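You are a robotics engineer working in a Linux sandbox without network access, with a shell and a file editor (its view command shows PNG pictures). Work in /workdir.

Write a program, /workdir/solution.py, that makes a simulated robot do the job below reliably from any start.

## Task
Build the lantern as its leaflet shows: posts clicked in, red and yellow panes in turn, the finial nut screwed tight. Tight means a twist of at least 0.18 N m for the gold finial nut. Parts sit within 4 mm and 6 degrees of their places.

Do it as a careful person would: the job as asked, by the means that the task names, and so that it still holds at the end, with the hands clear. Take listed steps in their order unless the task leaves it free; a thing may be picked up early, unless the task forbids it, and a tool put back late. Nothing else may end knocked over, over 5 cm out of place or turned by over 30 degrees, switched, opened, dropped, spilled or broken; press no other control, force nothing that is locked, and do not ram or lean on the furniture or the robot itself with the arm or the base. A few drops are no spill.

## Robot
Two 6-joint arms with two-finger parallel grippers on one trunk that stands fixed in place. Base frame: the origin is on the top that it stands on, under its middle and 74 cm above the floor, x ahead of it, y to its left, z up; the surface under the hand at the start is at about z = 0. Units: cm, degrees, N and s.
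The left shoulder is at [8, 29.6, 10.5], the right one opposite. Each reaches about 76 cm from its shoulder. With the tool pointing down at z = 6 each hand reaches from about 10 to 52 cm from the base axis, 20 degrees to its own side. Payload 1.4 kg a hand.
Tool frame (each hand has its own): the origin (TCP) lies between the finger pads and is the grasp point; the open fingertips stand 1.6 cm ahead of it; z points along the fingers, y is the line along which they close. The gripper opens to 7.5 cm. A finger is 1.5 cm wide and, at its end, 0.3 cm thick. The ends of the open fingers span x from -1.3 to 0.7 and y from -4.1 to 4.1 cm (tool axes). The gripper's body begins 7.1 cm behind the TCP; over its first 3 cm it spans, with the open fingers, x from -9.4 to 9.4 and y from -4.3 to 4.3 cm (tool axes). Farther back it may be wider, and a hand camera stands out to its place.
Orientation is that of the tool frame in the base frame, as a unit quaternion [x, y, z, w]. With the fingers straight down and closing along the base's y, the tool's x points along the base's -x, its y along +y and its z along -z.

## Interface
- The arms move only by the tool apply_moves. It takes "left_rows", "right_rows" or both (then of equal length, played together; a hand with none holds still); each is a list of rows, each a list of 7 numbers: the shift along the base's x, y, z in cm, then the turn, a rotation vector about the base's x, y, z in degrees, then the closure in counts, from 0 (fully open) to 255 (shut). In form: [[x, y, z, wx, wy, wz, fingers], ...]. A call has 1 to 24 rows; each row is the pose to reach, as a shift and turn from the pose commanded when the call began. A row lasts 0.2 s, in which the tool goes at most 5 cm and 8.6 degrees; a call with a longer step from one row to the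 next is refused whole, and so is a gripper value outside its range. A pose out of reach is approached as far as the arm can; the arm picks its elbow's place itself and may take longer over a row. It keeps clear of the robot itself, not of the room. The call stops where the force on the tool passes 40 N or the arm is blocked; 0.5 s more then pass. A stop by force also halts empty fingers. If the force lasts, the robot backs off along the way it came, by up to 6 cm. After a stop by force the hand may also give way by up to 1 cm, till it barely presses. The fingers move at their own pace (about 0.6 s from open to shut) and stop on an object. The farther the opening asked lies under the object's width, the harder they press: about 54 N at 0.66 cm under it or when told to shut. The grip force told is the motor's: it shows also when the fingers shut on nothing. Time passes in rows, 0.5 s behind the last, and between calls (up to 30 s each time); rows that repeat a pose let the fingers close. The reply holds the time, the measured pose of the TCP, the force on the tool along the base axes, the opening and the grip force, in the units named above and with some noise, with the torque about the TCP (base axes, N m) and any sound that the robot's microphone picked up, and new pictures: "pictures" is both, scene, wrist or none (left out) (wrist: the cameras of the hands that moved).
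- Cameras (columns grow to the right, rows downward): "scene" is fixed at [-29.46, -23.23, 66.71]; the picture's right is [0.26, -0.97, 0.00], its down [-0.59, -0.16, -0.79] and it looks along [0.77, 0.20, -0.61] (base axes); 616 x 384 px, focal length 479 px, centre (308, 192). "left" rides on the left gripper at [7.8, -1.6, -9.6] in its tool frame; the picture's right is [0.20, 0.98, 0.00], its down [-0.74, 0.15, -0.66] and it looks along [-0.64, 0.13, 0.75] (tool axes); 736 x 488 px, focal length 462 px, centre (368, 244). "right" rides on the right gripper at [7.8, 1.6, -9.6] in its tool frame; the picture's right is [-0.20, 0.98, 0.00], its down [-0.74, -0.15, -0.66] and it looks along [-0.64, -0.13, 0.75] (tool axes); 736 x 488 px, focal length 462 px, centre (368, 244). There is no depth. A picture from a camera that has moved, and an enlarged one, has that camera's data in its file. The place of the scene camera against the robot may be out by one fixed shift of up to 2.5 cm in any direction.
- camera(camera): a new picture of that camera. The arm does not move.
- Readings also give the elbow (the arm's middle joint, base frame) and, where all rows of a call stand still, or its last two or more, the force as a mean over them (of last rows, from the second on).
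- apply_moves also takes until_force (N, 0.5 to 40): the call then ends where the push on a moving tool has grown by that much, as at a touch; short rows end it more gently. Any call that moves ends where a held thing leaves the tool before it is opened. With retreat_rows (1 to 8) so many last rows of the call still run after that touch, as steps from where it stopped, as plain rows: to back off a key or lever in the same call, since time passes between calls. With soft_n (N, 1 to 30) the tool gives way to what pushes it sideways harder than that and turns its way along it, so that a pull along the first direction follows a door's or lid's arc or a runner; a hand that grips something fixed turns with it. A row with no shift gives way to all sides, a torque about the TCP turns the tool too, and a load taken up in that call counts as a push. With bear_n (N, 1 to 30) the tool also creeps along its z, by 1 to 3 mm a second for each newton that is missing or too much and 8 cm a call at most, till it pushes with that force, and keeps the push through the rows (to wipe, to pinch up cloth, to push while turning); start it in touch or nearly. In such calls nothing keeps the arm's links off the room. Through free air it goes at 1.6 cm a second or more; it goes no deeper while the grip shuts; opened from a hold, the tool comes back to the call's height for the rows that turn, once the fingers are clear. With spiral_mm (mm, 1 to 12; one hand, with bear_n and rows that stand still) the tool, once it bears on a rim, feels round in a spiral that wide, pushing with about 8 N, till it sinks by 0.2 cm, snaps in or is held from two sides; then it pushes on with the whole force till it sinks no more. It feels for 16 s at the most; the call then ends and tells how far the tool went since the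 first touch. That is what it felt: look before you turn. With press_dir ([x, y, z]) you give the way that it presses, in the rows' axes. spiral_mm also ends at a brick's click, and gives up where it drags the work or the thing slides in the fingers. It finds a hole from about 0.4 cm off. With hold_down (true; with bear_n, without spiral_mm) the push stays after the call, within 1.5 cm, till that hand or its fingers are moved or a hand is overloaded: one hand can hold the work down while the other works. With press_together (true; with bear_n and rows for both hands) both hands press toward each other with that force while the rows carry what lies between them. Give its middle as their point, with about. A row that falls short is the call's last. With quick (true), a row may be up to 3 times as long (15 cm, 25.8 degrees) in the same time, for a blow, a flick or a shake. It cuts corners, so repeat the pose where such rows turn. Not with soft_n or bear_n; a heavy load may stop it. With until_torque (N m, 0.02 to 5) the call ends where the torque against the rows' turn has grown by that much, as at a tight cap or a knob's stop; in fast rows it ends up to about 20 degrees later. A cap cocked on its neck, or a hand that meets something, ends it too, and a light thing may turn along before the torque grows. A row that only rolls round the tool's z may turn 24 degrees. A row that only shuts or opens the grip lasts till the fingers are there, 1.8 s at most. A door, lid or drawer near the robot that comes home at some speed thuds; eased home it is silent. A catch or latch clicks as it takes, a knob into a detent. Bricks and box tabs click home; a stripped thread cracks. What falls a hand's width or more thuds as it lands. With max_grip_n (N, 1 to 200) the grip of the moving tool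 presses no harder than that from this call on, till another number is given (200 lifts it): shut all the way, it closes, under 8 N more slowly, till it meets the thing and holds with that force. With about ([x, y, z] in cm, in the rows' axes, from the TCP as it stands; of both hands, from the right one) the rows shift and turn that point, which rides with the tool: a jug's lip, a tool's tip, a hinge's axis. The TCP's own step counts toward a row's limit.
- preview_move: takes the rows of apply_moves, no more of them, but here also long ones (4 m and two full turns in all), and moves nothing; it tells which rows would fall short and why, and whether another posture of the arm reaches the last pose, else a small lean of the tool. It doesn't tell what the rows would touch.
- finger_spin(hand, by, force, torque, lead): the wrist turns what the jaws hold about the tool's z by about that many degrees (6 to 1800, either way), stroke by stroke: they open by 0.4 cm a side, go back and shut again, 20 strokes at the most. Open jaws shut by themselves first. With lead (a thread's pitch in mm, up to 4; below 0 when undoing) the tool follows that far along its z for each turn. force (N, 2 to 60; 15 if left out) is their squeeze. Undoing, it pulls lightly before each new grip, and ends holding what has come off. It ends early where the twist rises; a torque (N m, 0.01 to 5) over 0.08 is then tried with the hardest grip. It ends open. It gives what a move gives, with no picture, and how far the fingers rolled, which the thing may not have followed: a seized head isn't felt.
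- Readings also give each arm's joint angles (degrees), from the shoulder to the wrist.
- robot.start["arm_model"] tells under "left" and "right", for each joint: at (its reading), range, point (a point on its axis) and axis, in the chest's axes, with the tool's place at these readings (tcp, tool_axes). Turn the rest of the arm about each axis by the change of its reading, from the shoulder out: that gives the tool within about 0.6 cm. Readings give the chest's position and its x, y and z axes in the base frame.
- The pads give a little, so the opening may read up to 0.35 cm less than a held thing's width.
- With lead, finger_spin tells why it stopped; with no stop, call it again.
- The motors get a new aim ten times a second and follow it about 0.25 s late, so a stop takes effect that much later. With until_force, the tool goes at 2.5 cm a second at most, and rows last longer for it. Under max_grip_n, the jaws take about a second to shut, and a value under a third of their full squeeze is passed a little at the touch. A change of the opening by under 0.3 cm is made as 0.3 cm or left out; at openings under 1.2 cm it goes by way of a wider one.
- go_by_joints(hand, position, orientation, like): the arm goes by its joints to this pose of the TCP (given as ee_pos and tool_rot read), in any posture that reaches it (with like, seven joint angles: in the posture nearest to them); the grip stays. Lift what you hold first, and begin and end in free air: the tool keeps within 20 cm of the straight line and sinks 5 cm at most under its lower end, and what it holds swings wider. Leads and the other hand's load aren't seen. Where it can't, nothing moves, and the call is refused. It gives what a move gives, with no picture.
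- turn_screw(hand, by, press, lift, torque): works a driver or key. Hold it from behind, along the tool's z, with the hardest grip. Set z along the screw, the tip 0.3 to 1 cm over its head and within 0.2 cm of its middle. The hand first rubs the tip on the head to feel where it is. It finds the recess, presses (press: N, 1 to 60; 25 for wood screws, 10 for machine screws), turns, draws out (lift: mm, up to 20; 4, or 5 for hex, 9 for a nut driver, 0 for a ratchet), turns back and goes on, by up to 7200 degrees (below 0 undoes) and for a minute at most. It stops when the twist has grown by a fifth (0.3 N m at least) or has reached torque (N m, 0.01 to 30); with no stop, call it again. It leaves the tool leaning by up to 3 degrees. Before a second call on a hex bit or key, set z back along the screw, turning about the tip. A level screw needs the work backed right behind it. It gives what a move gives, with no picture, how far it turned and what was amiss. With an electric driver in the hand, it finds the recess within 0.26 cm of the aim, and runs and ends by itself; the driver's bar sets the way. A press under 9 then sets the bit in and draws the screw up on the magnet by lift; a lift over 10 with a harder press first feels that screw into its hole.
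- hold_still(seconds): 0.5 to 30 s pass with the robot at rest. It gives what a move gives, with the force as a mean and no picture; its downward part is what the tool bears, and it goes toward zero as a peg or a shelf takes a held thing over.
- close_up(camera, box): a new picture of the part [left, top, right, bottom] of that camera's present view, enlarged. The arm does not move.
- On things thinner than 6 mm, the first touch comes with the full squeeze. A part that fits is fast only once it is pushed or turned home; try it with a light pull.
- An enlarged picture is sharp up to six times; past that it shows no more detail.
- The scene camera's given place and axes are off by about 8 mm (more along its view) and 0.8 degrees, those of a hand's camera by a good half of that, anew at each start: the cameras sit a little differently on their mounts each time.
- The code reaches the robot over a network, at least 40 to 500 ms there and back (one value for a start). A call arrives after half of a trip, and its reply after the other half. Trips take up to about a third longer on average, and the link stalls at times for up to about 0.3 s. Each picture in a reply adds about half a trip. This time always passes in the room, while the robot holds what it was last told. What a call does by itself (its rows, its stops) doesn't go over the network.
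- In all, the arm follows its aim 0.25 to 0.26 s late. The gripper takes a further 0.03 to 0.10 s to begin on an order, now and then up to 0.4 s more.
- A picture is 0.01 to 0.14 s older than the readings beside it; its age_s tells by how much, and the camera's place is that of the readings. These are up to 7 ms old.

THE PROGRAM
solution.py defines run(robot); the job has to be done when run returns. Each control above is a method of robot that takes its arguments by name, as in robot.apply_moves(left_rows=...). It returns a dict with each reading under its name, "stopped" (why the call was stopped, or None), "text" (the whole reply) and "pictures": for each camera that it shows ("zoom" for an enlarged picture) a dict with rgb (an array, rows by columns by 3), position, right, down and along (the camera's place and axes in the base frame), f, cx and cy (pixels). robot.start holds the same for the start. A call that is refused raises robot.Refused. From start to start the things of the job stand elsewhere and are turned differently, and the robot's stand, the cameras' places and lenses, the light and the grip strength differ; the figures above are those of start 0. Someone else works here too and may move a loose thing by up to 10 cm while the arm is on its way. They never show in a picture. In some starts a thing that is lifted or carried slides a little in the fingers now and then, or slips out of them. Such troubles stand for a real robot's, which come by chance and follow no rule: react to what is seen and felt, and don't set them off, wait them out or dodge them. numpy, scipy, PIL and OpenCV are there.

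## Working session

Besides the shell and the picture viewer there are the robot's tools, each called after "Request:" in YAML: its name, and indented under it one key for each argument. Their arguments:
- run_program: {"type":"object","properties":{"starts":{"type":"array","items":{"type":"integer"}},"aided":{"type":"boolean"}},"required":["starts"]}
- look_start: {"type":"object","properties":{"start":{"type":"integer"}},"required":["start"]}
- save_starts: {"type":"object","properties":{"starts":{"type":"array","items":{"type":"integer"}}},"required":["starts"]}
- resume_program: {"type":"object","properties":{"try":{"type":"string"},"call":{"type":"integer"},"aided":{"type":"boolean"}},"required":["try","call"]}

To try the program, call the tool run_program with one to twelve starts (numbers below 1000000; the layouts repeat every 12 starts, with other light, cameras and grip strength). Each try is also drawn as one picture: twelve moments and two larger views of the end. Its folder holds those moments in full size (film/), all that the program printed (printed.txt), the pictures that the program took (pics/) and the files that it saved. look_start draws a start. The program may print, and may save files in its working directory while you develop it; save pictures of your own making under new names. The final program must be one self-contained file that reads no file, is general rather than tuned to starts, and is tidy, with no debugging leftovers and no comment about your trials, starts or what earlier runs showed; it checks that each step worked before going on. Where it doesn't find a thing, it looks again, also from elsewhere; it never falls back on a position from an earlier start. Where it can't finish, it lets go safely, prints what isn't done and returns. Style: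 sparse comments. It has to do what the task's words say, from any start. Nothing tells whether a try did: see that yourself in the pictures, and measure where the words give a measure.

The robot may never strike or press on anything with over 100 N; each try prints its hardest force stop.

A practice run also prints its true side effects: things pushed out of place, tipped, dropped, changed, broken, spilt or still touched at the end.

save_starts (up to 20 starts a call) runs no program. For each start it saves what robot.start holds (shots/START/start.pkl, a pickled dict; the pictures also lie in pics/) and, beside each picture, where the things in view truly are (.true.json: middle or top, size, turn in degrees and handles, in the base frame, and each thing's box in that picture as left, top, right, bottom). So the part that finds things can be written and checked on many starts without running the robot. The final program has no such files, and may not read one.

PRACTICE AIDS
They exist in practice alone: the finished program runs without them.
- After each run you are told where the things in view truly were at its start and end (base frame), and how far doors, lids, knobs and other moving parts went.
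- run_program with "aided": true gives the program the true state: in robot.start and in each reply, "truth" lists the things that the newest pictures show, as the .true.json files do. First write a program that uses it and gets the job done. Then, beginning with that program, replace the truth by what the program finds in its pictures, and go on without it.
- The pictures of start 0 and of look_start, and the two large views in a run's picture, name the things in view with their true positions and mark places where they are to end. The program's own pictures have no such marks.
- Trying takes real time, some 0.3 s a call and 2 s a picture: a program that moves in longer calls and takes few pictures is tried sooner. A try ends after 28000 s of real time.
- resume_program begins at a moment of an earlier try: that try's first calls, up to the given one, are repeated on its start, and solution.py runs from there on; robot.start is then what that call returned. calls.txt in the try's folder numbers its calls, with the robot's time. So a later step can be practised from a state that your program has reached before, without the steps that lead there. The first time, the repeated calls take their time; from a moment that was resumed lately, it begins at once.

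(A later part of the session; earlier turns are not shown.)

```bash
cd /workdir && cat w/aid.py w/x.sh w/r.sh w/x6.py w/x7.py w/x8.py w/lib.py w/t27.py w/ed.py
```

```text
# ---- development aids (never in the final file)
import pickle,time,traceback
from PIL import Image
LOG=[]
class Tap:
    def __init__(s,r): TAP[:]=[s];s.r=r;s.start=r.start;s.Refused=r.Refused;s.truth=r.start.get('truth');s.last=r.start;s.tag='';s.n=0;s.pics=0
    def __getattr__(s,k):
        f=getattr(s.r,k)
        def g(**kw):
            o=f(**kw);s.n+=1
            if 'time' in o: s.last=o
            if o.get('pictures'):
                s.truth=o.get('truth');s.pics+=1
                if 0: LOG.append(dict(tag=s.tag,n=s.n,pictures={c:dict(p) for c,p in o['pictures'].items()},cam=kw.get('camera'),truth=o.get('truth'),last={a:b for a,b in s.last.items() if a not in('pictures','truth')}))
            return o
        return g
def dump(robot): pickle.dump([dict(robot.start)]+LOG,open('log.pkl','wb'))
KINDS={'lantern base':'base','lantern roof':'roof','lantern post':'post','red lantern pane':'red','yellow lantern pane':'yellow','ring light':'ring','gold finial nut':'nut'}
def true_pose(t):
    k=KINDS[t['name']];c=np.array(t['centre'],float)
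    if k=='nut' or t['tilt']>30: 
        R=rz(t["yaw"])@ry(t["tilt"]);return pose(c-R[:,2]*t['size'][2]/2,R)
    return pose([c[0],c[1],t['foot_top_z'][0]],rz(t['yaw']))
def truth_nodes(things): return [Node(KINDS[t['name']],true_pose(t)) for t in things or [] if t['name'] in KINDS]
def show(a,tag=''):
    r=a.reply;print(f"  [{a.robot.n}] {tag}",a.name,'lag',((a.reading-a.command)[:3,3]*10).round(1),'F',a.force,'tq',a.torque,'w',a.width,[l[:170] for l in r['text'].split('\n') if not l.startswith(('left_','right_','chest','time','stops so')) and 'allow a turn' not in l])
def keep(job,fit):
    V=[v for v,_ in fit.looks];N=list(set(n for t in list(fit.things)+[v.camera for v in V]+list(fit.free)+[t for _,T in fit.looks for t in T] for n in t.chain()));I={n:i for i,n in enumerate(N)};I[None]=None
    pickle.dump(dict(nodes=[(n.kind,n.T,I[n.parent]) for n in N],looks=[(v.key,I[v.camera],[I[t] for t in T]) for v,T in fit.looks],free={I[n]:x for n,x in fit.free.items()},things=[I[t] for t in fit.things],truth=TAP[0].truth),open(f'k{TAP[0].n:04d}.pkl','wb'))
import builtins
def print0(*a,**k):
    if TAP and not getattr(TAP[0],'offline',0):
        with open('dbg.txt','a') as f: builtins.print(*a,file=f)
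    else: builtins.print(*a,**k)
_vi=View.__init__
def _view_init(s,p,c):
    _vi(s,p,c);s.key=(np.round(p['position'],2).tolist(),float(p['f']),TAP[0].pics if TAP else 0)
View.__init__=_view_init;TAP=[]
def draw(fit,view):
    im=(255*(np.clip(view.rgb,0,255)/255)**.8).astype(np.uint8)
    for o,goal,value,reach,noise in getattr(fit,'jobs',[]):
        if o.view is not view: continue
        uv=view.project(o.points())[0];miss=goal-(uv*o.normal).sum(1)[:,None]
        hit=((np.abs(miss)<2.5*noise[:,None])&(value>.25)).any(1)
        for u,h in zip(uv,hit): cv2.circle(im,tuple(np.round(u*8).astype(int)),7,(0,255,0) if h else (0,0,255),-1,cv2.LINE_AA,3)
    return im
def report(job,fit,tag):
    n=TAP[0].n;s=[]
    for k,(view,tg) in enumerate(fit.looks):
        s.append('/'.join('%.2f:%d'%fit.support([t],view) for t in tg if t.parent is None or t.parent.kind=='palm')+' all %.2f:%d'%fit.support(None,view))
        Image.fromarray(draw(fit,view)).save(f'f{n:04d}_{k}_{tag.replace(" ","_")}.jpg',quality=88)
    mv=' '.join(f"{nd.kind}({apart(T0,nd.T)[0]*10:.1f},{apart(T0,nd.T)[1]:.1f})" for nd,(T0,_) in fit.free.items() if nd.parent is None or nd.parent.kind=='palm')
    print(f'  [{n}] {tag}:',' | '.join(s),mv)
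def true_of(job,node):
    if node is None: return None
    L=[t for t in TAP[0].truth or [] if KINDS.get(t['name'])==node.kind]
    if not L: return None
    c=apply(node.world(),[0,0,L[0]['size'][2]/2]);t=min(L,key=lambda t:norm(c-t['centre']));return (np.round(c-t['centre'],1).tolist(),t['centre'],t['yaw'],t['tilt'])
def rough_racks(room):
    for kinds,rack in ((('post',),'post rack'),(('red','yellow'),'pane rack')):
        P=room.of(*kinds);R=P[0].T[:3,:3];X=np.array([p.place for p in P])@R
        c=(X.min(0)+X.max(0))/2;c[2]=0;room.things.append(Node(rack,pose(R@c,R)))
def truth_setup(job,truth):
    room=job.room;room.things=truth_nodes(truth);rough_racks(room);room.widen(room.things);room.floor=0
    for p in room.of('post'): p.attach(room.of('post rack')[0])
    for p in room.of('red','yellow'): p.attach(room.of('pane rack')[0])
    job.base=room.of('base')[0];room.seats=[s for r in room.of('post rack','pane rack') for s in rack_seats(r)]
    for s in room.seats: s.part=min(room.of('post','red','yellow'),key=lambda p:norm(p.place-s.node.place));s.part.rest=s.part.T.copy()
    job.steps=lantern_seats(job.base);room.seats+=job.steps
import io,zlib,base64
class Saver(pickle.Pickler):
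    def persistent_id(s,o):
        if isinstance(o,type) and globals().get(o.__name__) is o and o.__module__==Trouble.__module__: return ('c',o.__name__)
        if isinstance(o,Tap): return ('r',0)
        if isinstance(o,Hold): return ('h',[(k,v.index(o)) for k,v in HOLDS.items() if o in v][0])
        if isinstance(o,list):
            for k,v in SHAPE.items():
                if o is v: return ('s',k)
def dumps(o):
    b=io.BytesIO();Saver(b).dump(o);return b.getvalue()
def loads(b,robot=None):
    class L(pickle.Unpickler):
        def persistent_load(s,p): return {'c':lambda k:globals()[k],'r':lambda k:robot,'s':lambda k:SHAPE[k],'h':lambda k:HOLDS[k[0]][k[1]]}[p[0]](p[1])
    return L(io.BytesIO(b)).load()
def checkpoint(job):
    shots,job.survey.shots=job.survey.shots,[];r=TAP[0]
    for a in job.room.arms: a.reply=None
    open(f's{r.n:04d}.pkl','wb').write(dumps(job));job.survey.shots=shots;print(f'CHECKPOINT {r.n} t={r.last["time"]:.0f}')
    STOP[0]-=1
    if STOP[0]<0: raise Done()
STOP=[999]
def on_cut(a):
    print('  CUT',a.name,a.robot.n,'q',deg(a.q).round(),'tcp',a.hand.place,'cam',a.camera.place,'elbow',a.reply[a.name+'_elbow'],'F',a.force,[l[:200] for l in a.reply['text'].split('\n') if not l.startswith(('left_','right_','chest','time','stops so'))])
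def keep_survey(sv):
    if not TAP: return
    shots,sv.shots=sv.shots,[]
    for a in sv.room.arms: a.reply=None
    open(f'v{TAP[0].n:04d}.pkl','wb').write(dumps((sv,[(s.key,s.arm,s.q,s.camera.T,s.other_q) for s in shots])));sv.shots=shots
_si=Shot.__init__
def _shot_init(s,p,arm): _si(s,p,arm);s.other_q=arm.room.other(arm).q
Shot.__init__=_shot_init
def tell_plan(job,seat):
    p=job.plan;print(seat.kind.upper(),'' if p.seat is seat else 'DETOUR',p.seat.node.place.round(1),round(p.score,1),p.arm.name,'lean',angle(p.pick[:3,2],-UP).round(),angle(p.place[:3,2],-UP).round())
np.set_printoptions(suppress=True,precision=2,linewidth=200,legacy='1.25')
#!/bin/bash
# build an experiment: src + aids + given files
cd /workdir; cat src/*.py w/aid.py "$@" > solution.py; python3 -m py_compile solution.py
#!/bin/bash
# r.sh RUN N [driver]: build for resume from checkpoint N of RUN
cd /workdir; python3 - <<P > w/state.py
import base64,zlib
print('STATE=',repr(base64.b64encode(zlib.compress(open('runs/$1/s%04d.pkl'%$2,'rb').read())).decode()));print('STATE_N=$2')
P
w/x.sh w/state.py ${3:-w/x6.py}
class Done(Exception): pass
def run(robot):
    robot=Tap(robot)
    if 'STATE' in globals():
        job=loads(zlib.decompress(base64.b64decode(STATE)),robot);robot.n=STATE_N
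        fresh=globals().get('upgrade');fresh and fresh(job)
    else: job=Job(robot)
    try: job.build()
    except Done: pass
    except Exception: traceback.print_exc()
    print('cpu',round(time.process_time()),'calls',robot.n,'pics',robot.pics)
class Done(Exception): pass
def run(robot):
    robot=Tap(robot)
    if 'STATE' in globals():
        job=loads(zlib.decompress(base64.b64decode(STATE)),robot);robot.n=STATE_N
        fresh=globals().get('upgrade');fresh and fresh(job)
    else: job=Job(robot)
    try: job.build()
    except Done: pass
    except Exception: traceback.print_exc()
    print('cpu',round(time.process_time()),'calls',robot.n,'pics',robot.pics)

def peek(job,tag):
    r=TAP[0];a=job.room.other(job.plan.arm);a.look(apply(job.base.T,block(8,8,11,19)));T=r.truth or []
    print('  PEEK',tag,[(t['name'][-4:],t['centre'],t['yaw'],t['tilt']) for t in T if t['name'] in('lantern base','gold finial nut','lantern roof')])
def nut_hook(job,stops,T,centre,now):
    arm=job.plan.arm
    if stops: print(repr(arm.reply['stopped']));peek(job,'stop')
    if stops==2:
        T0=arm.command
        for a in range(0,61,4):
            arm.play([orbit(T0,centre,-a)]*3);show(arm,f'wind {a} {deg(logm(arm.reading[:3,:3] @ T0[:3, :3].T)[2]):.1f}')
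            if a%12==0: peek(job,a)
        raise Done()
def upgrade(job):
    job.unsure=False;job.survey.absent=[]
    for a in job.room.arms: a.clicked=False
    p=job.plan;part,job.plan=job.onward(p.arm,p.seat);p=p._replace(place=p.arm.hand.T)
    try: job.tighten(p,job.aim(part,p))
    except Done: pass
    STOP[0]=0;job.steps[0].part=None
class Done(Exception): pass
def peek(job,tag):
    r=TAP[0];a=job.room.other(job.plan.arm);a.look(apply(job.base.T,block(8,8,11,19)));T=r.truth or []
    print('  PEEK',tag,[(t['name'][-4:],t['centre'],t['yaw'],t['tilt']) for t in T if t['name'] in('lantern base','gold finial nut','lantern roof')])
def tighten(self,plan,goal):
    arm,nut=plan.arm,plan.arm.held
    for aside,by in(((.5,0),60),((0,.35),60),((-.3,0),60),((0,-.2),60),((0,0),20),((0,0),0)):
        print('ASIDE',aside,by);aimed=self.hover(plan,goal,aside);self.touch(arm,aimed);peek(self,'touch')
        T=aimed((0,0,(arm.hand.T-aimed())[2,3]));c=(T@nut.T)[:3,3]
        at=lambda a,b,down=0: arm.to_read(shifted(orbit(T,c,np.linspace(a,b,int(abs(b-a)/7)+2)[1:]),-down*UP))
        arm.play(at(0,-by,.2),until_torque=.3);show(arm,'turned');peek(self,'turned')
        for up in(.3,.6): arm.play(at(-by,-by,-up));show(arm,f'pull {up} {(arm.hand.T-aimed())[2,3]:.2f}')
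        peek(self,'pulled')
        arm.play(at(-by,-by,0));arm.play(at(-by,60,-.1));arm.play(at(60,60,-.6));show(arm,'undone');peek(self,'undone')
        arm.play(at(60,0,-.8))
    raise Done()
Job.tighten=tighten
def run(robot):
    robot=Tap(robot);job=Job(robot)
    try:
        job.base=job.survey.begin();job.steps=lantern_seats(job.base);job.room.seats+=job.steps;job.fill(job.steps[-1])
    except Done: pass
    except Exception: traceback.print_exc()
    print('cpu',round(time.process_time()),'calls',robot.n,'pics',robot.pics)
import glob
exec(''.join(open(f).read() for f in sorted(glob.glob('/workdir/src/*.py'))))
exec(open('/workdir/w/dev.py').read());exec(open('/workdir/w/aid.py').read())
np.set_printoptions(suppress=True,precision=2,linewidth=180)
class Fake:
    class Refused(Exception): pass
    def __init__(s,start): s.start=start
def loadfit(run,n):
    k=pickle.load(open(f'{run}/k{n:04d}.pkl','rb'));P=sorted((f for f in glob.glob(run+'/pics/*.png') if '/000_' not in f),key=lambda f:int(f.split('/')[-1].split('_')[0]))
    N=[Node(kind,T) for kind,T,_ in k['nodes']]
    for nd,(_,_,p) in zip(N,k['nodes']): nd.parent=None if p is None else N[p]
    looks=[]
    for (pos,f,i),c,T in k['looks']:
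        p=loadpng(P[i-1]);assert norm(p['position']-pos)<.05,(p['position'],pos)
        looks.append((View(p,N[c]),[N[t] for t in T]))
    return Fit(looks,{N[i]:x for i,x in k['free'].items()},[N[i] for i in k['things']]),k['truth']
exec(open('w/lib.py').read())
import sys
run='runs/022_start21'
for f in sorted(glob.glob(run+'/k0*.pkl'))[:10]:
    k=pickle.load(open(f,'rb'));print(f[-8:],[(t['name'][-4:],t['centre'],t['yaw']) for t in k['truth'] or [] if t['name'] in('lantern base','gold finial nut','lantern roof','ring light')],[(kind,T[:3,3]) for kind,T,p in k['nodes'] if kind in('nut','base','roof','ring') and p is None])
sv,shots=loads(open(glob.glob(run+'/v*.pkl')[0],'rb').read())
for a in sv.room.arms: print(a.name,a.root,deg(a.zero),a.tool[:3,3],deg(logm(a.tool[:3,:3])),twist_of(inv(a.mount)@a.camera.T)*[1,1,1,57,57,57])
def sub(f,a,b):
    f='/workdir/'+f;s=open(f).read();assert s.count(a)==1,(f,s.count(a),a);open(f,'w').write(s.replace(a,b))
def between(f,a,b,new):
    f='/workdir/'+f;s=open(f).read();i=s.index(a);j=s.index(b,i+1) if b else len(s);open(f,'w').write(s[:i]+new+s[j:])
```

```bash
cd /workdir && cut -c1-260 runs/022_start21/printed.txt | head -150; ls runs/022_start21 | head -80; cat w/dev.py
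```

```text
mount left [  0.88 213.16]
mount right [  0.91 196.32]
  sweep 931 [0.12 0.28 0.52]
  scan base 0.77 [ 21. -10.] [0.97]
  sighting left 0.95 385
  sighting left 0.98 350
  sighting left 0.96 375
  sighting left 0.98 338
  sighting right 0.92 376
  sighting right 0.96 406
  sighting right 0.98 340
  sighting right 0.92 334
calib 0.76 [0.59 0.72]
  scan pane rack 0.38 [ 32.5 -31.5] [0.95]
  scan post rack 0.43 [34.5 21.5] [0.88]
  scan roof 0.68 [48.  -9.5] [0.96]
  scan ring 0.75 [15.  10.5] [0.79]
  scan nut 0.73 [52.  6.] [0.86 0.86 0.42]
NUT DETOUR [24. 10.  0.] 1.0 left lean 17.0 14.0
  [51] glance nut: 1.00:29 all 1.00:29 palm(5.4,0.3) nut(0.3,2.0)
  [53] fix nut: 0.92:160 all 0.92:160 palm(6.4,0.4) nut(0.6,0.5)
  [56] fix nut: 0.86:168 all 0.86:168 palm(1.0,0.1) nut(0.5,0.0)
  [60] closed left lag [-0.   0.   1.1] F [ 2.7 -2.   1.2] tq [-0.02  0.05  0.02] w 2.67 []
  [64] lower -0.1 at [-0.01  0.07  0.28] left lag [-1.2  2.   5.1] F [-2.9  2.1 16.3] tq [ 0.09  0.03 -0.01] w 2.65 []
NUT DETOUR [36.  6.  0.] 6.1 right lean 42.0 34.0
  [72] fix nut: 0.80:114 all 0.80:114 palm(4.9,0.3) nut(0.5,0.4)
  [75] fix nut: 0.71:117 all 0.71:117 palm(0.7,0.1) nut(0.4,0.8)
  [77] closed right lag [-0.2  0.4  0.5] F [-3.7 -4.9  0.6] tq [ 0.06  0.04 -0.04] w 2.65 []
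  [81] lower -0.1 at [0.21 0.01 0.03] right lag [ 0.2 -0.5  1.6] F [-1.8 -3.   2.7] tq [ 0.02  0.07 -0.02] w 2.54 []
NUT  [22.2 -8.7 14. ] 10.5 left lean 20.0 20.0
  [90] fix nut: 0.96:100 all 0.96:100 palm(7.7,0.6) nut(0.7,0.1)
  [93] fix nut: 0.95:112 all 0.95:112 palm(0.5,0.1) nut(0.1,0.0)
  [95] closed left lag [-0.8  0.3  1.1] F [-1.9  1.2  1.5] tq [-0.02 -0.01  0.  ] w 2.69 []
  watch 2 [(0.25, 2.1, array([ 0.94,  0.33, -0.1 ]), 0.99)]
  [100] fix base: 0.98:194/0.79:61 all 0.93:255 | 0.00:0/0.00:0 all 0.00:0 palm(3.0,0.6) palm(0.0,0.0) nut(0.9,0.9) base(0.3,0.0)
ASIDE (0.5, 0) 60
  [104] fix base: 1.00:218/0.79:53 all 0.96:271 | 0.00:0/0.00:0 all 0.00:0 palm(2.2,0.1) palm(0.0,0.0) nut(1.3,1.4) base(0.4,0.1)
  miss [0.35 1.56] ([1.6, 0.1, 0.1], [20.7, -9.0, 16.2], 112.0, 2) ([1.5, 0.2, -0.0], [20.7, -8.9, 7.2], -140.0, 0)
  [107] fix base: 1.00:196/0.74:53 all 0.94:250 | 0.00:0/0.00:0 all 0.00:0 palm(2.4,0.1) palm(0.0,0.0) nut(0.3,0.3) base(1.3,0.0)
  miss [0.4  0.62] ([1.5, 0.2, 0.2], [20.7, -9.1, 16.5], 112.0, 1) ([1.4, 0.3, -0.0], [20.7, -8.9, 7.2], -140.0, 0)
  [111] fix base: 1.00:199/0.76:55 all 0.95:254 | 0.00:0/0.00:0 all 0.00:0 palm(0.3,0.1) palm(0.0,0.0) nut(0.1,0.2) base(0.1,0.1)
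  miss [0.12 0.41] ([1.6, 0.1, 0.1], [20.6, -8.7, 16.5], 112.0, 1) ([1.4, 0.3, -0.0], [20.7, -8.9, 7.2], -140.0, 0)
  [115] touch [-0.09  0.05  0.47] left lag [-0.7  1.1 -1.2] F [ 2.9 -5.8  1.9] tq [ 0.09 -0.01 -0.04] w 2.69 []
  [116] touch [-0.02  0.04  0.42] left lag [-0.9  1.5 -0.2] F [ 0.6 -3.5  5.4] tq [ 0.07 -0.01  0.  ] w 2.69 []
  [117] touch [-0.02  0.03  0.39] left lag [-1.1  1.8  1. ] F [ 1.7 -3.1  6.9] tq [ 0.11  0.01 -0.01] w 2.69 []
  [118] touch [-0.02  0.06  0.35] left lag [-1.3  2.4  2.1] F [ 0.7 -2.7  6.4] tq [0.1  0.01 0.01] w 2.69 []
  [119] touch [-0.05  0.05  0.34] left lag [-1.9  2.9  3.4] F [ 0.5 -1.5 10.2] tq [0.13 0.05 0.1 ] w 2.69 []
  PEEK touch [('base', [20.7, -8.9, 7.2], -140.0, 0), ('roof', [46.7, -11.1, 1.9], -95.0, 0), (' nut', [20.7, -8.2, 16.1], 112.0, 1)]
  [121] turned left lag [-1.9 -1.9  1.2] F [-3.9  4.2 -2.3] tq [-0.02 -0.01  0.04] w 2.69 []
  PEEK turned [('base', [20.7, -8.9, 7.2], -140.0, 0), ('roof', [46.7, -11.1, 1.9], -95.0, 0), (' nut', [21.1, -8.6, 16.1], 52.0, 1)]
  [123] pull 0.3 0.59 left lag [-1.4  0.  -0.5] F [-3.   3.9 -4.2] tq [-0.03  0.04  0.  ] w 2.69 []
  [124] pull 0.6 1.00 left lag [-1.5 -0.6  0.6] F [-3.   5.  -3.8] tq [-0.05  0.01 -0.01] w 2.69 []
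  PEEK pulled [('base', [20.7, -8.9, 7.2], -140.0, 0), ('roof', [46.7, -11.1, 1.9], -95.0, 0), (' nut', [21.2, -8.4, 16.9], 52.0, 1)]
  [128] undone left lag [-2.2  2.5 -2.4] F [-0.9  1.9 -2.8] tq [ 0.    0.03 -0.02] w 2.71 []
  PEEK undone [('base', [20.3, -8.5, 7.2], -139.0, 0), ('roof', [46.7, -11.1, 1.9], -95.0, 0), (' nut', [20.4, -8.6, 16.4], 171.0, 1)]
ASIDE (0, 0.35) 60
  [134] fix base: 1.00:195/0.80:51 all 0.96:247 | 0.00:0/0.00:0 all 0.00:0 palm(3.4,0.2) palm(0.0,0.0) nut(1.5,0.4) base(1.9,0.7)
  miss [0.65 0.96] ([1.7, -0.2, 0.1], [20.7, -8.7, 16.6], 111.0, 0) ([1.7, 0.1, -0.0], [20.3, -8.5, 7.2], -139.0, 0)
  [138] fix base: 1.00:220/0.92:46 all 0.99:266 | 0.00:0/0.00:0 all 0.00:0 palm(2.5,0.5) palm(0.0,0.0) nut(1.1,0.8) base(1.1,1.9)
  miss [0.51 2.67] ([1.9, -0.4, -0.2], [20.2, -8.2, 16.3], 131.0, 1) ([1.7, -0.1, -0.0], [20.2, -8.2, 7.2], -136.0, 0)
  [142] fix base: 1.00:207/0.83:46 all 0.97:254 | 0.00:0/0.00:0 all 0.00:0 palm(0.9,0.1) palm(0.0,0.0) nut(1.3,1.1) base(0.2,0.1)
  miss [0.35 1.13] ([1.8, -0.3, 0.2], [20.1, -7.9, 16.7], 134.0, 0) ([1.7, -0.1, -0.0], [20.2, -8.2, 7.2], -136.0, 0)
  [145] touch [ 0.03 -0.15  0.66] left lag [ 0.1  0.3 -0.5] F [-2.2  5.1 -4.1] tq [-0.06 -0.01 -0.04] w 2.52 []
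  [146] touch [-0.04  0.04  0.46] left lag [-0.2  0.7 -1. ] F [ 0.8 -4.4  2.1] tq [0.01 0.01 0.01] w 2.52 []
  [147] touch [-0.05  0.04  0.43] left lag [-0.7  1.1  0.2] F [ 1.6 -3.8  3.9] tq [ 0.07  0.02 -0.01] w 2.52 []
  [148] touch [-0.03  0.03  0.41] left lag [-1.   1.4  1.4] F [0.4 0.4 2.6] tq [ 0.07  0.04 -0.03] w 2.52 []
  [149] touch [0.02 0.05 0.33] left lag [-0.8  1.8  2.1] F [-1.1  0.7  5.7] tq [ 0.07 -0.01 -0.02] w 2.52 []
  PEEK touch [('base', [20.2, -8.2, 7.2], -136.0, 0), ('roof', [46.7, -11.1, 1.9], -95.0, 0), (' nut', [19.7, -7.8, 16.1], 134.0, 2)]
  [151] turned left lag [-0.6  0.3  1.3] F [-2.1  1.   1.1] tq [ 0.   -0.01  0.07] w 2.52 []
  PEEK turned [('base', [20.2, -8.2, 7.2], -136.0, 0), ('roof', [46.7, -11.1, 1.9], -95.0, 0), (' nut', [20.8, -7.8, 16.1], 74.0, 2)]
  [153] pull 0.3 0.70 left lag [-0.3 -0.1  0.7] F [-4.1  5.2 -4.5] tq [-0.04 -0.03  0.01] w 2.52 []
  [154] pull 0.6 0.91 left lag [-0.5 -0.3 -0.3] F [-2.4  4.3 -3.4] tq [-0.04  0.02  0.05] w 2.52 []
  PEEK pulled [('base', [20.2, -8.2, 7.2], -136.0, 0), ('roof', [46.7, -11.1, 1.9], -95.0, 0), (' nut', [20.8, -7.9, 16.8], 74.0, 2)]
  [158] undone left lag [-0.2  0.4 -0.3] F [-1.5  6.8 -4.1] tq [-0.06 -0.01  0.  ] w 2.52 []
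  PEEK undone [('base', [20.2, -8.2, 7.2], -136.0, 0), ('roof', [46.7, -11.1, 1.9], -95.0, 0), (' nut', [19.3, -8.9, 16.6], -166.0, 2)]
ASIDE (-0.3, 0) 60
  [164] fix base: 1.00:198/0.75:45 all 0.95:244 | 0.00:0/0.00:0 all 0.00:0 palm(1.0,0.0) palm(0.0,0.0) nut(0.3,0.6) base(0.5,0.1)
  miss [0.19 0.44] ([1.9, -0.3, 0.1], [20.0, -8.0, 16.6], 134.0, 2) ([1.8, -0.1, -0.0], [20.2, -8.2, 7.2], -136.0, 0)
  [167] touch [-0.03 -0.01  0.58] left lag [-0.9  2.6  0.7] F [ 1.1 -1.   1.5] tq [0.08 0.02 0.  ] w 2.52 []
  [168] touch [0.06 0.04 0.45] left lag [-0.2  3.   0.9] F [ 0.3 -2.3  4.4] tq [ 0.14 -0.03  0.02] w 2.52 []
  [169] touch [-0.02  0.01  0.43] left lag [-0.4  3.1  2.2] F [ 0.6 -2.5  6.9] tq [ 0.13  0.02 -0.02] w 2.52 []
  [170] touch [-0.04 -0.01  0.41] left lag [-0.8  3.1  3.4] F [-0.2 -0.8  8.3] tq [ 0.16 -0.03  0.04] w 2.52 []
  PEEK touch [('base', [20.2, -8.2, 7.2], -136.0, 0), ('roof', [46.7, -11.1, 1.9], -95.0, 0), (' nut', [20.0, -8.2, 16.2], 134.0, 2)]
  [172] turned left lag [-3.2  2.9  1.2] F [-5.7  5.8 -4.4] tq [-0.13 -0.24  0.08] w 2.52 []
  PEEK turned [('base', [20.6, -7.9, 7.3], -140.0, 1), ('roof', [46.7, -11.1, 1.9], -95.0, 0), (' nut', [20.8, -8.0, 16.2], 75.0, 1)]
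  [174] pull 0.3 0.46 left lag [-0.7  3.3 -2.4] F [-4.3  4.4 -9. ] tq [-0.12  0.03  0.04] w 2.52 []
  [175] pull 0.6 0.72 left lag [ 0.2  3.5 -2.9] F [ -2.9   4.9 -10.4] tq [-0.07  0.03 -0.04] w 2.52 []
  PEEK pulled [('base', [21.1, -7.7, 7.6], -140.0, 2), ('roof', [46.7, -11.1, 1.9], -95.0, 0), (' nut', [21.1, -7.9, 16.5], 75.0, 2)]
  [179] undone left lag [ 1.4  4.1 -0.1] F [-0.7  7.7 -4.4] tq [ 0.09 -0.02 -0.05] w 2.52 []
  PEEK undone [('base', [20.3, -7.7, 7.2], -135.0, 0), ('roof', [46.7, -11.1, 1.9], -95.0, 0), (' nut', [19.7, -8.9, 16.7], -165.0, 1)]
ASIDE (0, -0.2) 60
  [184] fix base: 1.00:201/0.87:44 all 0.98:246 | 0.00:0/0.00:0 all 0.00:0 palm(3.2,0.3) palm(0.0,0.0) nut(1.3,1.0) base(1.8,0.9)
  miss [0.55 1.48] ([1.9, -0.7, 0.1], [20.1, -7.9, 16.4], 135.0, 1) ([1.7, -0.4, -0.0], [20.3, -7.7, 7.2], -135.0, 0)
  [187] fix base: 1.00:202/0.86:47 all 0.97:249 | 0.00:0/0.00:0 all 0.00:0 palm(0.6,0.1) palm(0.0,0.0) nut(1.6,0.9) base(0.1,0.2)
  miss [0.11 0.88] ([1.8, -0.7, 0.2], [20.1, -7.3, 16.4], 136.0, 2) ([1.7, -0.4, -0.0], [20.3, -7.7, 7.2], -135.0, 0)
  [190] touch [-0.   -0.11  0.59] left lag [-1.1  0.7 -1.1] F [ 1.3 -4.8  1.4] tq [ 0.    0.03 -0.05] w 2.52 []
  [191] touch [ 0.   -0.08  0.54] left lag [-1.2 -0.2 -0.1] F [-1.1 -0.3 -0.8] tq [-0.05  0.03 -0.05] w 2.52 []
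  [192] touch [ 0.02 -0.03  0.41] left lag [-1.1 -0.5  0.1] F [-3.4  4.1 -2.3] tq [ 0.35 -0.02  0.03] w 2.52 []
  [193] touch [ 0.03 -0.12  0.31] left lag [-0.8 -1.7  0.7] F [-0.7 -5.8  3.2] tq [ 0.41 -0.22  0.07] w 2.52 []
  [194] touch [ 0.01 -0.17  0.28] left lag [-0.8 -3.3  1.8] F [-2.8 -2.   0.2] tq [ 0.19 -0.21  0.05] w 2.52 []
  PEEK touch [('base', [20.3, -7.8, 7.2], -135.0, 0), ('roof', [46.7, -11.1, 1.9], -95.0, 0), (' nut', [20.3, -7.8, 16.1], 136.0, 0)]
  [196] turned left lag [-8.3  3.1  2.1] F [-7.1  4.5 -0.7] tq [-0.14 -0.26  0.05] w 2.52 []
  PEEK turned [('base', [20.6, -7.4, 7.4], -138.0, 2), ('roof', [46.7, -11.1, 1.9], -95.0, 0), (' nut', [20.8, -7.5, 16.3], 77.0, 2)]
  [198] pull 0.3 0.39 left lag [-6.   3.3 -2. ] F [-4.4  6.7 -5.5] tq [-0.23  0.06  0.  ] w 2.52 []
  [199] pull 0.6 0.48 left lag [-2.1  3.1 -4. ] F [-2.2  3.9 -8.3] tq [-0.07  0.08 -0.01] w 2.52 []
  PEEK pulled [('base', [21.5, -7.2, 7.4], -144.0, 2), ('roof', [46.7, -11.1, 1.9], -95.0, 0), (' nut', [21.5, -7.5, 16.3], 77.0, 2)]
  [203] undone left lag [ 1.4  3.7 -0. ] F [-0.3  2.  -0.9] tq [0.04 0.   0.  ] w 2.52 []
  PEEK undone [('base', [21.2, -7.1, 7.2], -142.0, 0), ('roof', [46.7, -11.1, 1.9], -95.0, 0), (' nut', [19.7, -8.5, 16.6], -163.0, 1)]
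ASIDE (0, 0) 20
  [208] fix base: 0.16:193/0.79:50 all 0.29:243 | 0.00:0/0.00:0 all 0.00:0 palm(2.2,0.2) palm(0.0,0.0) nut(0.3,1.1) base(1.0,0.3)
Setback: the base is not seen where it was
  sweep 1041 [0.12 0.29 0.63]
  review base 0.94 [1.4 6.1]
  review pane rack 0.95 [0.1 0.1]
  review post rack 0.88 [0.  0.3]
  review roof 0.92 [0.2 0.1]
  review ring 0.82 [0.1 4.3]
  watch 5 [(1.0, 1.8, array([ 0.03,  0.97, -0.24]), 0.51)]
  [234] fix base: 0.99:160/0.90:36 all 0.98:197 | 0.87:21/0.90:24 all 0.89:46 palm(3.5,0.8) palm(4.0,0.4) nut(0.5,0.4) base(0.7,0.1)
ASIDE (0.5, 0) 60
  [237] fix base: 1.00:204/0.91:39 all 0.98:243 | 0.86:19/0.90:17 all 0.88:36 palm(0.8,0.4) palm(1.4,0.1) nut(0.2,0.1) base(0.5,0.2)
  miss [0.08 0.46] ([1.2, 0.5, 0.1], [21.2, -7.1, 16.5], 140.0, 1) ([1.2, 0.5, -0.1], [21.2, -7.1, 7.2], -142.0, 0)
  [240] touch [-0.04 -0.    0.68] left lag [-1.   0.9 -0.3] F [-0.4 -1.5  1.1] tq [ 0.06  0.   -0.02] w 2.52 []
  [241] touch [ 0.06 -0.03  0.51] left lag [-0.4  0.5 -0.5] F [ 0.3 -2.9  1.7] tq [ 0.06  0.   -0.04] w 2.52 []
  [242] touch [ 0.   -0.    0.42] left lag [-0.3  0.5  0.1] F [ 0.7 -2.4  1.3] tq [ 0.06 -0.01 -0.02] w 2.52 []
  [243] touch [ 0.03 -0.    0.38] left lag [-0.   0.5  1.3] F [-0.7  1.6  1.1] tq [ 0.03  0.   -0.01] w 2.52 []
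  [244] touch [ 0.03 -0.03  0.38] left lag [0.3 0.3 2.8] F [ 0.9 -2.5  6.7] tq [0.07 0.   0.03] w 2.52 []
  PEEK touch [('base', [21.2, -7.1, 7.2], -142.0, 0), ('roof', [46.7, -11.1, 1.9], -95.0, 0), (' nut', [21.3, -6.6, 16.2], 140.0, 1)]
  [246] turned left lag [ 2.2 -1.7  1.2] F [ 1.8 -3.6  4.3] tq [-0.02 -0.01  0.07] w 2.52 []
  PEEK turned [('base', [21.2, -7.1, 7.2], -142.0, 0), ('roof', [46.7, -11.1, 1.9], -95.0, 0), (' nut', [21.7, -7.0, 16.2], 81.0, 1)]
  [248] pull 0.3 0.69 left lag [ 1.5 -0.3  0.2] F [-4.   4.4 -4. ] tq [-0.06 -0.05  0.04] w 2.52 []
  [249] pull 0.6 0.99 left lag [ 1.2 -0.1  0.1] F [-3.7  5.8 -3.5] tq [-0.04 -0.03  0.04] w 2.52 []
  PEEK pulled [('base', [21.2, -7.1, 7.2], -142.0, 0), ('roof', [46.7, -11.1, 1.9], -95.0, 0), (' nut', [21.6, -6.8, 16.9], 81.0, 1)]
  [253] undone left lag [ 0.1 -0.9  0.9] F [-0.6  5.9 -3.9] tq [-0.04  0.02 -0.05] w 2.52 []
  PEEK undone [('base', [21.2, -7.1, 7.2], -142.0, 0), ('roof', [46.7, -11.1, 1.9], -95.0, 0), (' nut', [21.2, -6.8, 16.8], -160.0, 1)]
ASIDE (0, 0.35) 60
  [259] fix base: 1.00:196/0.90:37 all 0.98:234 | 0.90:17/0.95:22 all 0.93:39 palm(1.2,0.2) palm(0.6,0.1) nut(0.3,1.1) base(0.5,0.3)
  miss [0.21 0.94] ([1.2, 0.4, 0.1], [21.4, -7.0, 16.5], 140.0, 1) ([1.2, 0.5, -0.1], [21.2, -7.1, 7.2], -142.0, 0)
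  [263] touch [-0.06  0.06  0.48] left lag [ 0.4  0.2 -0.9] F [ 1.9 -4.8  2.7] tq [0.07 0.05 0.  ] w 2.52 []
  [264] touch [-0.07  0.06  0.45] left lag [-0.3  0.8  0.3] F [ 1.1 -4.1  4.1] tq [ 0.02  0.06 -0.01] w 2.52 []
  [265] touch [0.03 0.07 0.38] left lag [0.  1.5 1. ] F [ 0.6 -3.3  5.8] tq [ 0.08 -0.04  0.01] w 2.52 []
  [266] touch [ 0.04 -0.07  0.36] left lag [0.4 0.8 2.3] F [-1.8  2.6  3. ] tq [ 0.07  0.01 -0.01] w 2.52 []
  [267] touch [ 0.03 -0.08  0.34] left lag [ 0.7 -0.   3.7] F [-1.3  4.2  1.4] tq [-0.02 -0.07 -0.02] w 2.52 []
  PEEK touch [('base', [21.2, -7.1, 7.2], -142.0, 0), ('roof', [46.7, -11.1, 1.9], -95.0, 0), (' nut', [20.8, -7.1, 16.2], 140.0, 1)]
  [269] turned left lag [ 3.1 -0.7  0.4] F [ 3.2 -5.   5.1] tq [ 0.08 -0.05  0.07] w 2.52 []
  PEEK turned [('base', [21.4, -7.2, 7.2], -143.0, 0), ('roof', [46.7, -11.1, 1.9], -95.0, 0), (' nut', [21.4, -7.2, 16.1], 81.0, 0)]
  [271] pull 0.3 0.37 left lag [ 1.8  1.5 -2.7] F [-3.3  5.5 -9.5] tq [-0.17 -0.03  0.  ] w 2.52 []
  [272] pull 0.6 0.58 left lag [ 1.6  3.  -3.7] F [ -3.1   5.3 -10.1] tq [-0.05  0.02 -0.01] w 2.52 []
  PEEK pulled [('base', [21.1, -6.6, 7.5], -143.0, 1), ('roof', [46.7, -11.1, 1.9], -95.0, 0), (' nut', [21.2, -6.8, 16.4], 80.0, 2)]
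  [276] undone left lag [ 1.3 -0.1 -0. ] F [ 0.   4.5 -3.2] tq [ 0.02 -0.02 -0.02] w 2.52 []
calls.txt
f0051_0_glance_nut.jpg
f0053_0_fix_nut.jpg
f0056_0_fix_nut.jpg
f0072_0_fix_nut.jpg
f0075_0_fix_nut.jpg
f0090_0_fix_nut.jpg
f0093_0_fix_nut.jpg
f0100_0_fix_base.jpg
f0100_1_fix_base.jpg
f0104_0_fix_base.jpg
f0104_1_fix_base.jpg
f0107_0_fix_base.jpg
f0107_1_fix_base.jpg
f0111_0_fix_base.jpg
f0111_1_fix_base.jpg
f0134_0_fix_base.jpg
f0134_1_fix_base.jpg
f0138_0_fix_base.jpg
f0138_1_fix_base.jpg
f0142_0_fix_base.jpg
f0142_1_fix_base.jpg
f0164_0_fix_base.jpg
f0164_1_fix_base.jpg
f0184_0_fix_base.jpg
f0184_1_fix_base.jpg
f0187_0_fix_base.jpg
f0187_1_fix_base.jpg
f0208_0_fix_base.jpg
f0208_1_fix_base.jpg
f0234_0_fix_base.jpg
f0234_1_fix_base.jpg
f0237_0_fix_base.jpg
f0237_1_fix_base.jpg
f0259_0_fix_base.jpg
f0259_1_fix_base.jpg
f0281_0_fix_base.jpg
f0281_1_fix_base.jpg
f0284_0_fix_base.jpg
f0284_1_fix_base.jpg
f0306_0_fix_base.jpg
f0306_1_fix_base.jpg
f0310_0_fix_base.jpg
f0310_1_fix_base.jpg
f0330_0_fix_base.jpg
f0330_1_fix_base.jpg
f0359_0_fix_base.jpg
f0359_1_fix_base.jpg
f0363_0_fix_base.jpg
f0363_1_fix_base.jpg
f0386_0_fix_base.jpg
f0386_1_fix_base.jpg
f0407_0_fix_base.jpg
f0407_1_fix_base.jpg
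f0427_0_fix_base.jpg
f0427_1_fix_base.jpg
f0449_0_fix_base.jpg
f0449_1_fix_base.jpg
f0453_0_fix_base.jpg
f0453_1_fix_base.jpg
f0474_0_fix_base.jpg
f0474_1_fix_base.jpg
f0478_0_fix_base.jpg
f0478_1_fix_base.jpg
f0506_0_fix_base.jpg
f0506_1_fix_base.jpg
f0510_0_fix_base.jpg
f0510_1_fix_base.jpg
f0531_0_fix_base.jpg
f0531_1_fix_base.jpg
f0552_0_fix_base.jpg
f0552_1_fix_base.jpg
f0573_0_fix_base.jpg
f0573_1_fix_base.jpg
f0596_0_fix_base.jpg
f0596_1_fix_base.jpg
f0600_0_fix_base.jpg
f0600_1_fix_base.jpg
f0622_0_fix_base.jpg
f0622_1_fix_base.jpg
import pickle,json,glob
from PIL import Image
def loadpng(png):
    p=json.load(open(png[:-3]+'json'));p={k:np.array(v) if isinstance(v,list) else v for k,v in p.items()};p['rgb']=np.array(Image.open(png).convert('RGB'));return p
def campose(p):
    return pose(p['position'],Rotation.from_matrix(np.array([p['right'],p['down'],p['along']]).T).as_matrix())
def draw(fit,view,S=1,gamma=.8):
    im=(255*(np.clip(view.rgb,0,255)/255)**gamma).astype(np.uint8);im=cv2.resize(im,None,fx=S,fy=S,interpolation=cv2.INTER_CUBIC)
    for o,goal,value,reach,noise in fit.jobs:
        if o.view is not view: continue
        uv=view.project(o.points())[0];miss=goal-(uv*o.normal).sum(1)[:,None]
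        hit=((np.abs(miss)<2.5*noise[:,None])&(value>.25)).any(1)
        for u,h in zip(uv,hit):
            cv2.circle(im,tuple(np.round(((u+.5)*S-.5)*8).astype(int)),8,(0,255,0) if h else (0,0,255),-1,cv2.LINE_AA,3)
    return im
def grid(ims,cols,fn,sc=1):
    h=max(i.shape[0] for i in ims);w=max(i.shape[1] for i in ims);rows=-(-len(ims)//cols)
    m=np.zeros((rows*h,cols*w,3),np.uint8)
    for k,i in enumerate(ims): m[k//cols*h:k//cols*h+i.shape[0],k%cols*w:k%cols*w+i.shape[1]]=i
    if sc!=1: m=cv2.resize(m,None,fx=sc,fy=sc,interpolation=cv2.INTER_AREA)
    Image.fromarray(m).save(fn)
def truth_nodes(things):
    out=[]
    for t in things:
        n=t['name'];c=np.array(t['centre']);R=rz(t['yaw'])
        k={'lantern base':'base','lantern roof':'roof','lantern post':'post','red lantern pane':'red','yellow lantern pane':'yellow','ring light':'ring','gold finial nut':'nut'}.get(n)
        if k and k!='nut': out.append(Node(k,pose([c[0],c[1],t['foot_top_z'][0]],R)))
    return out
```

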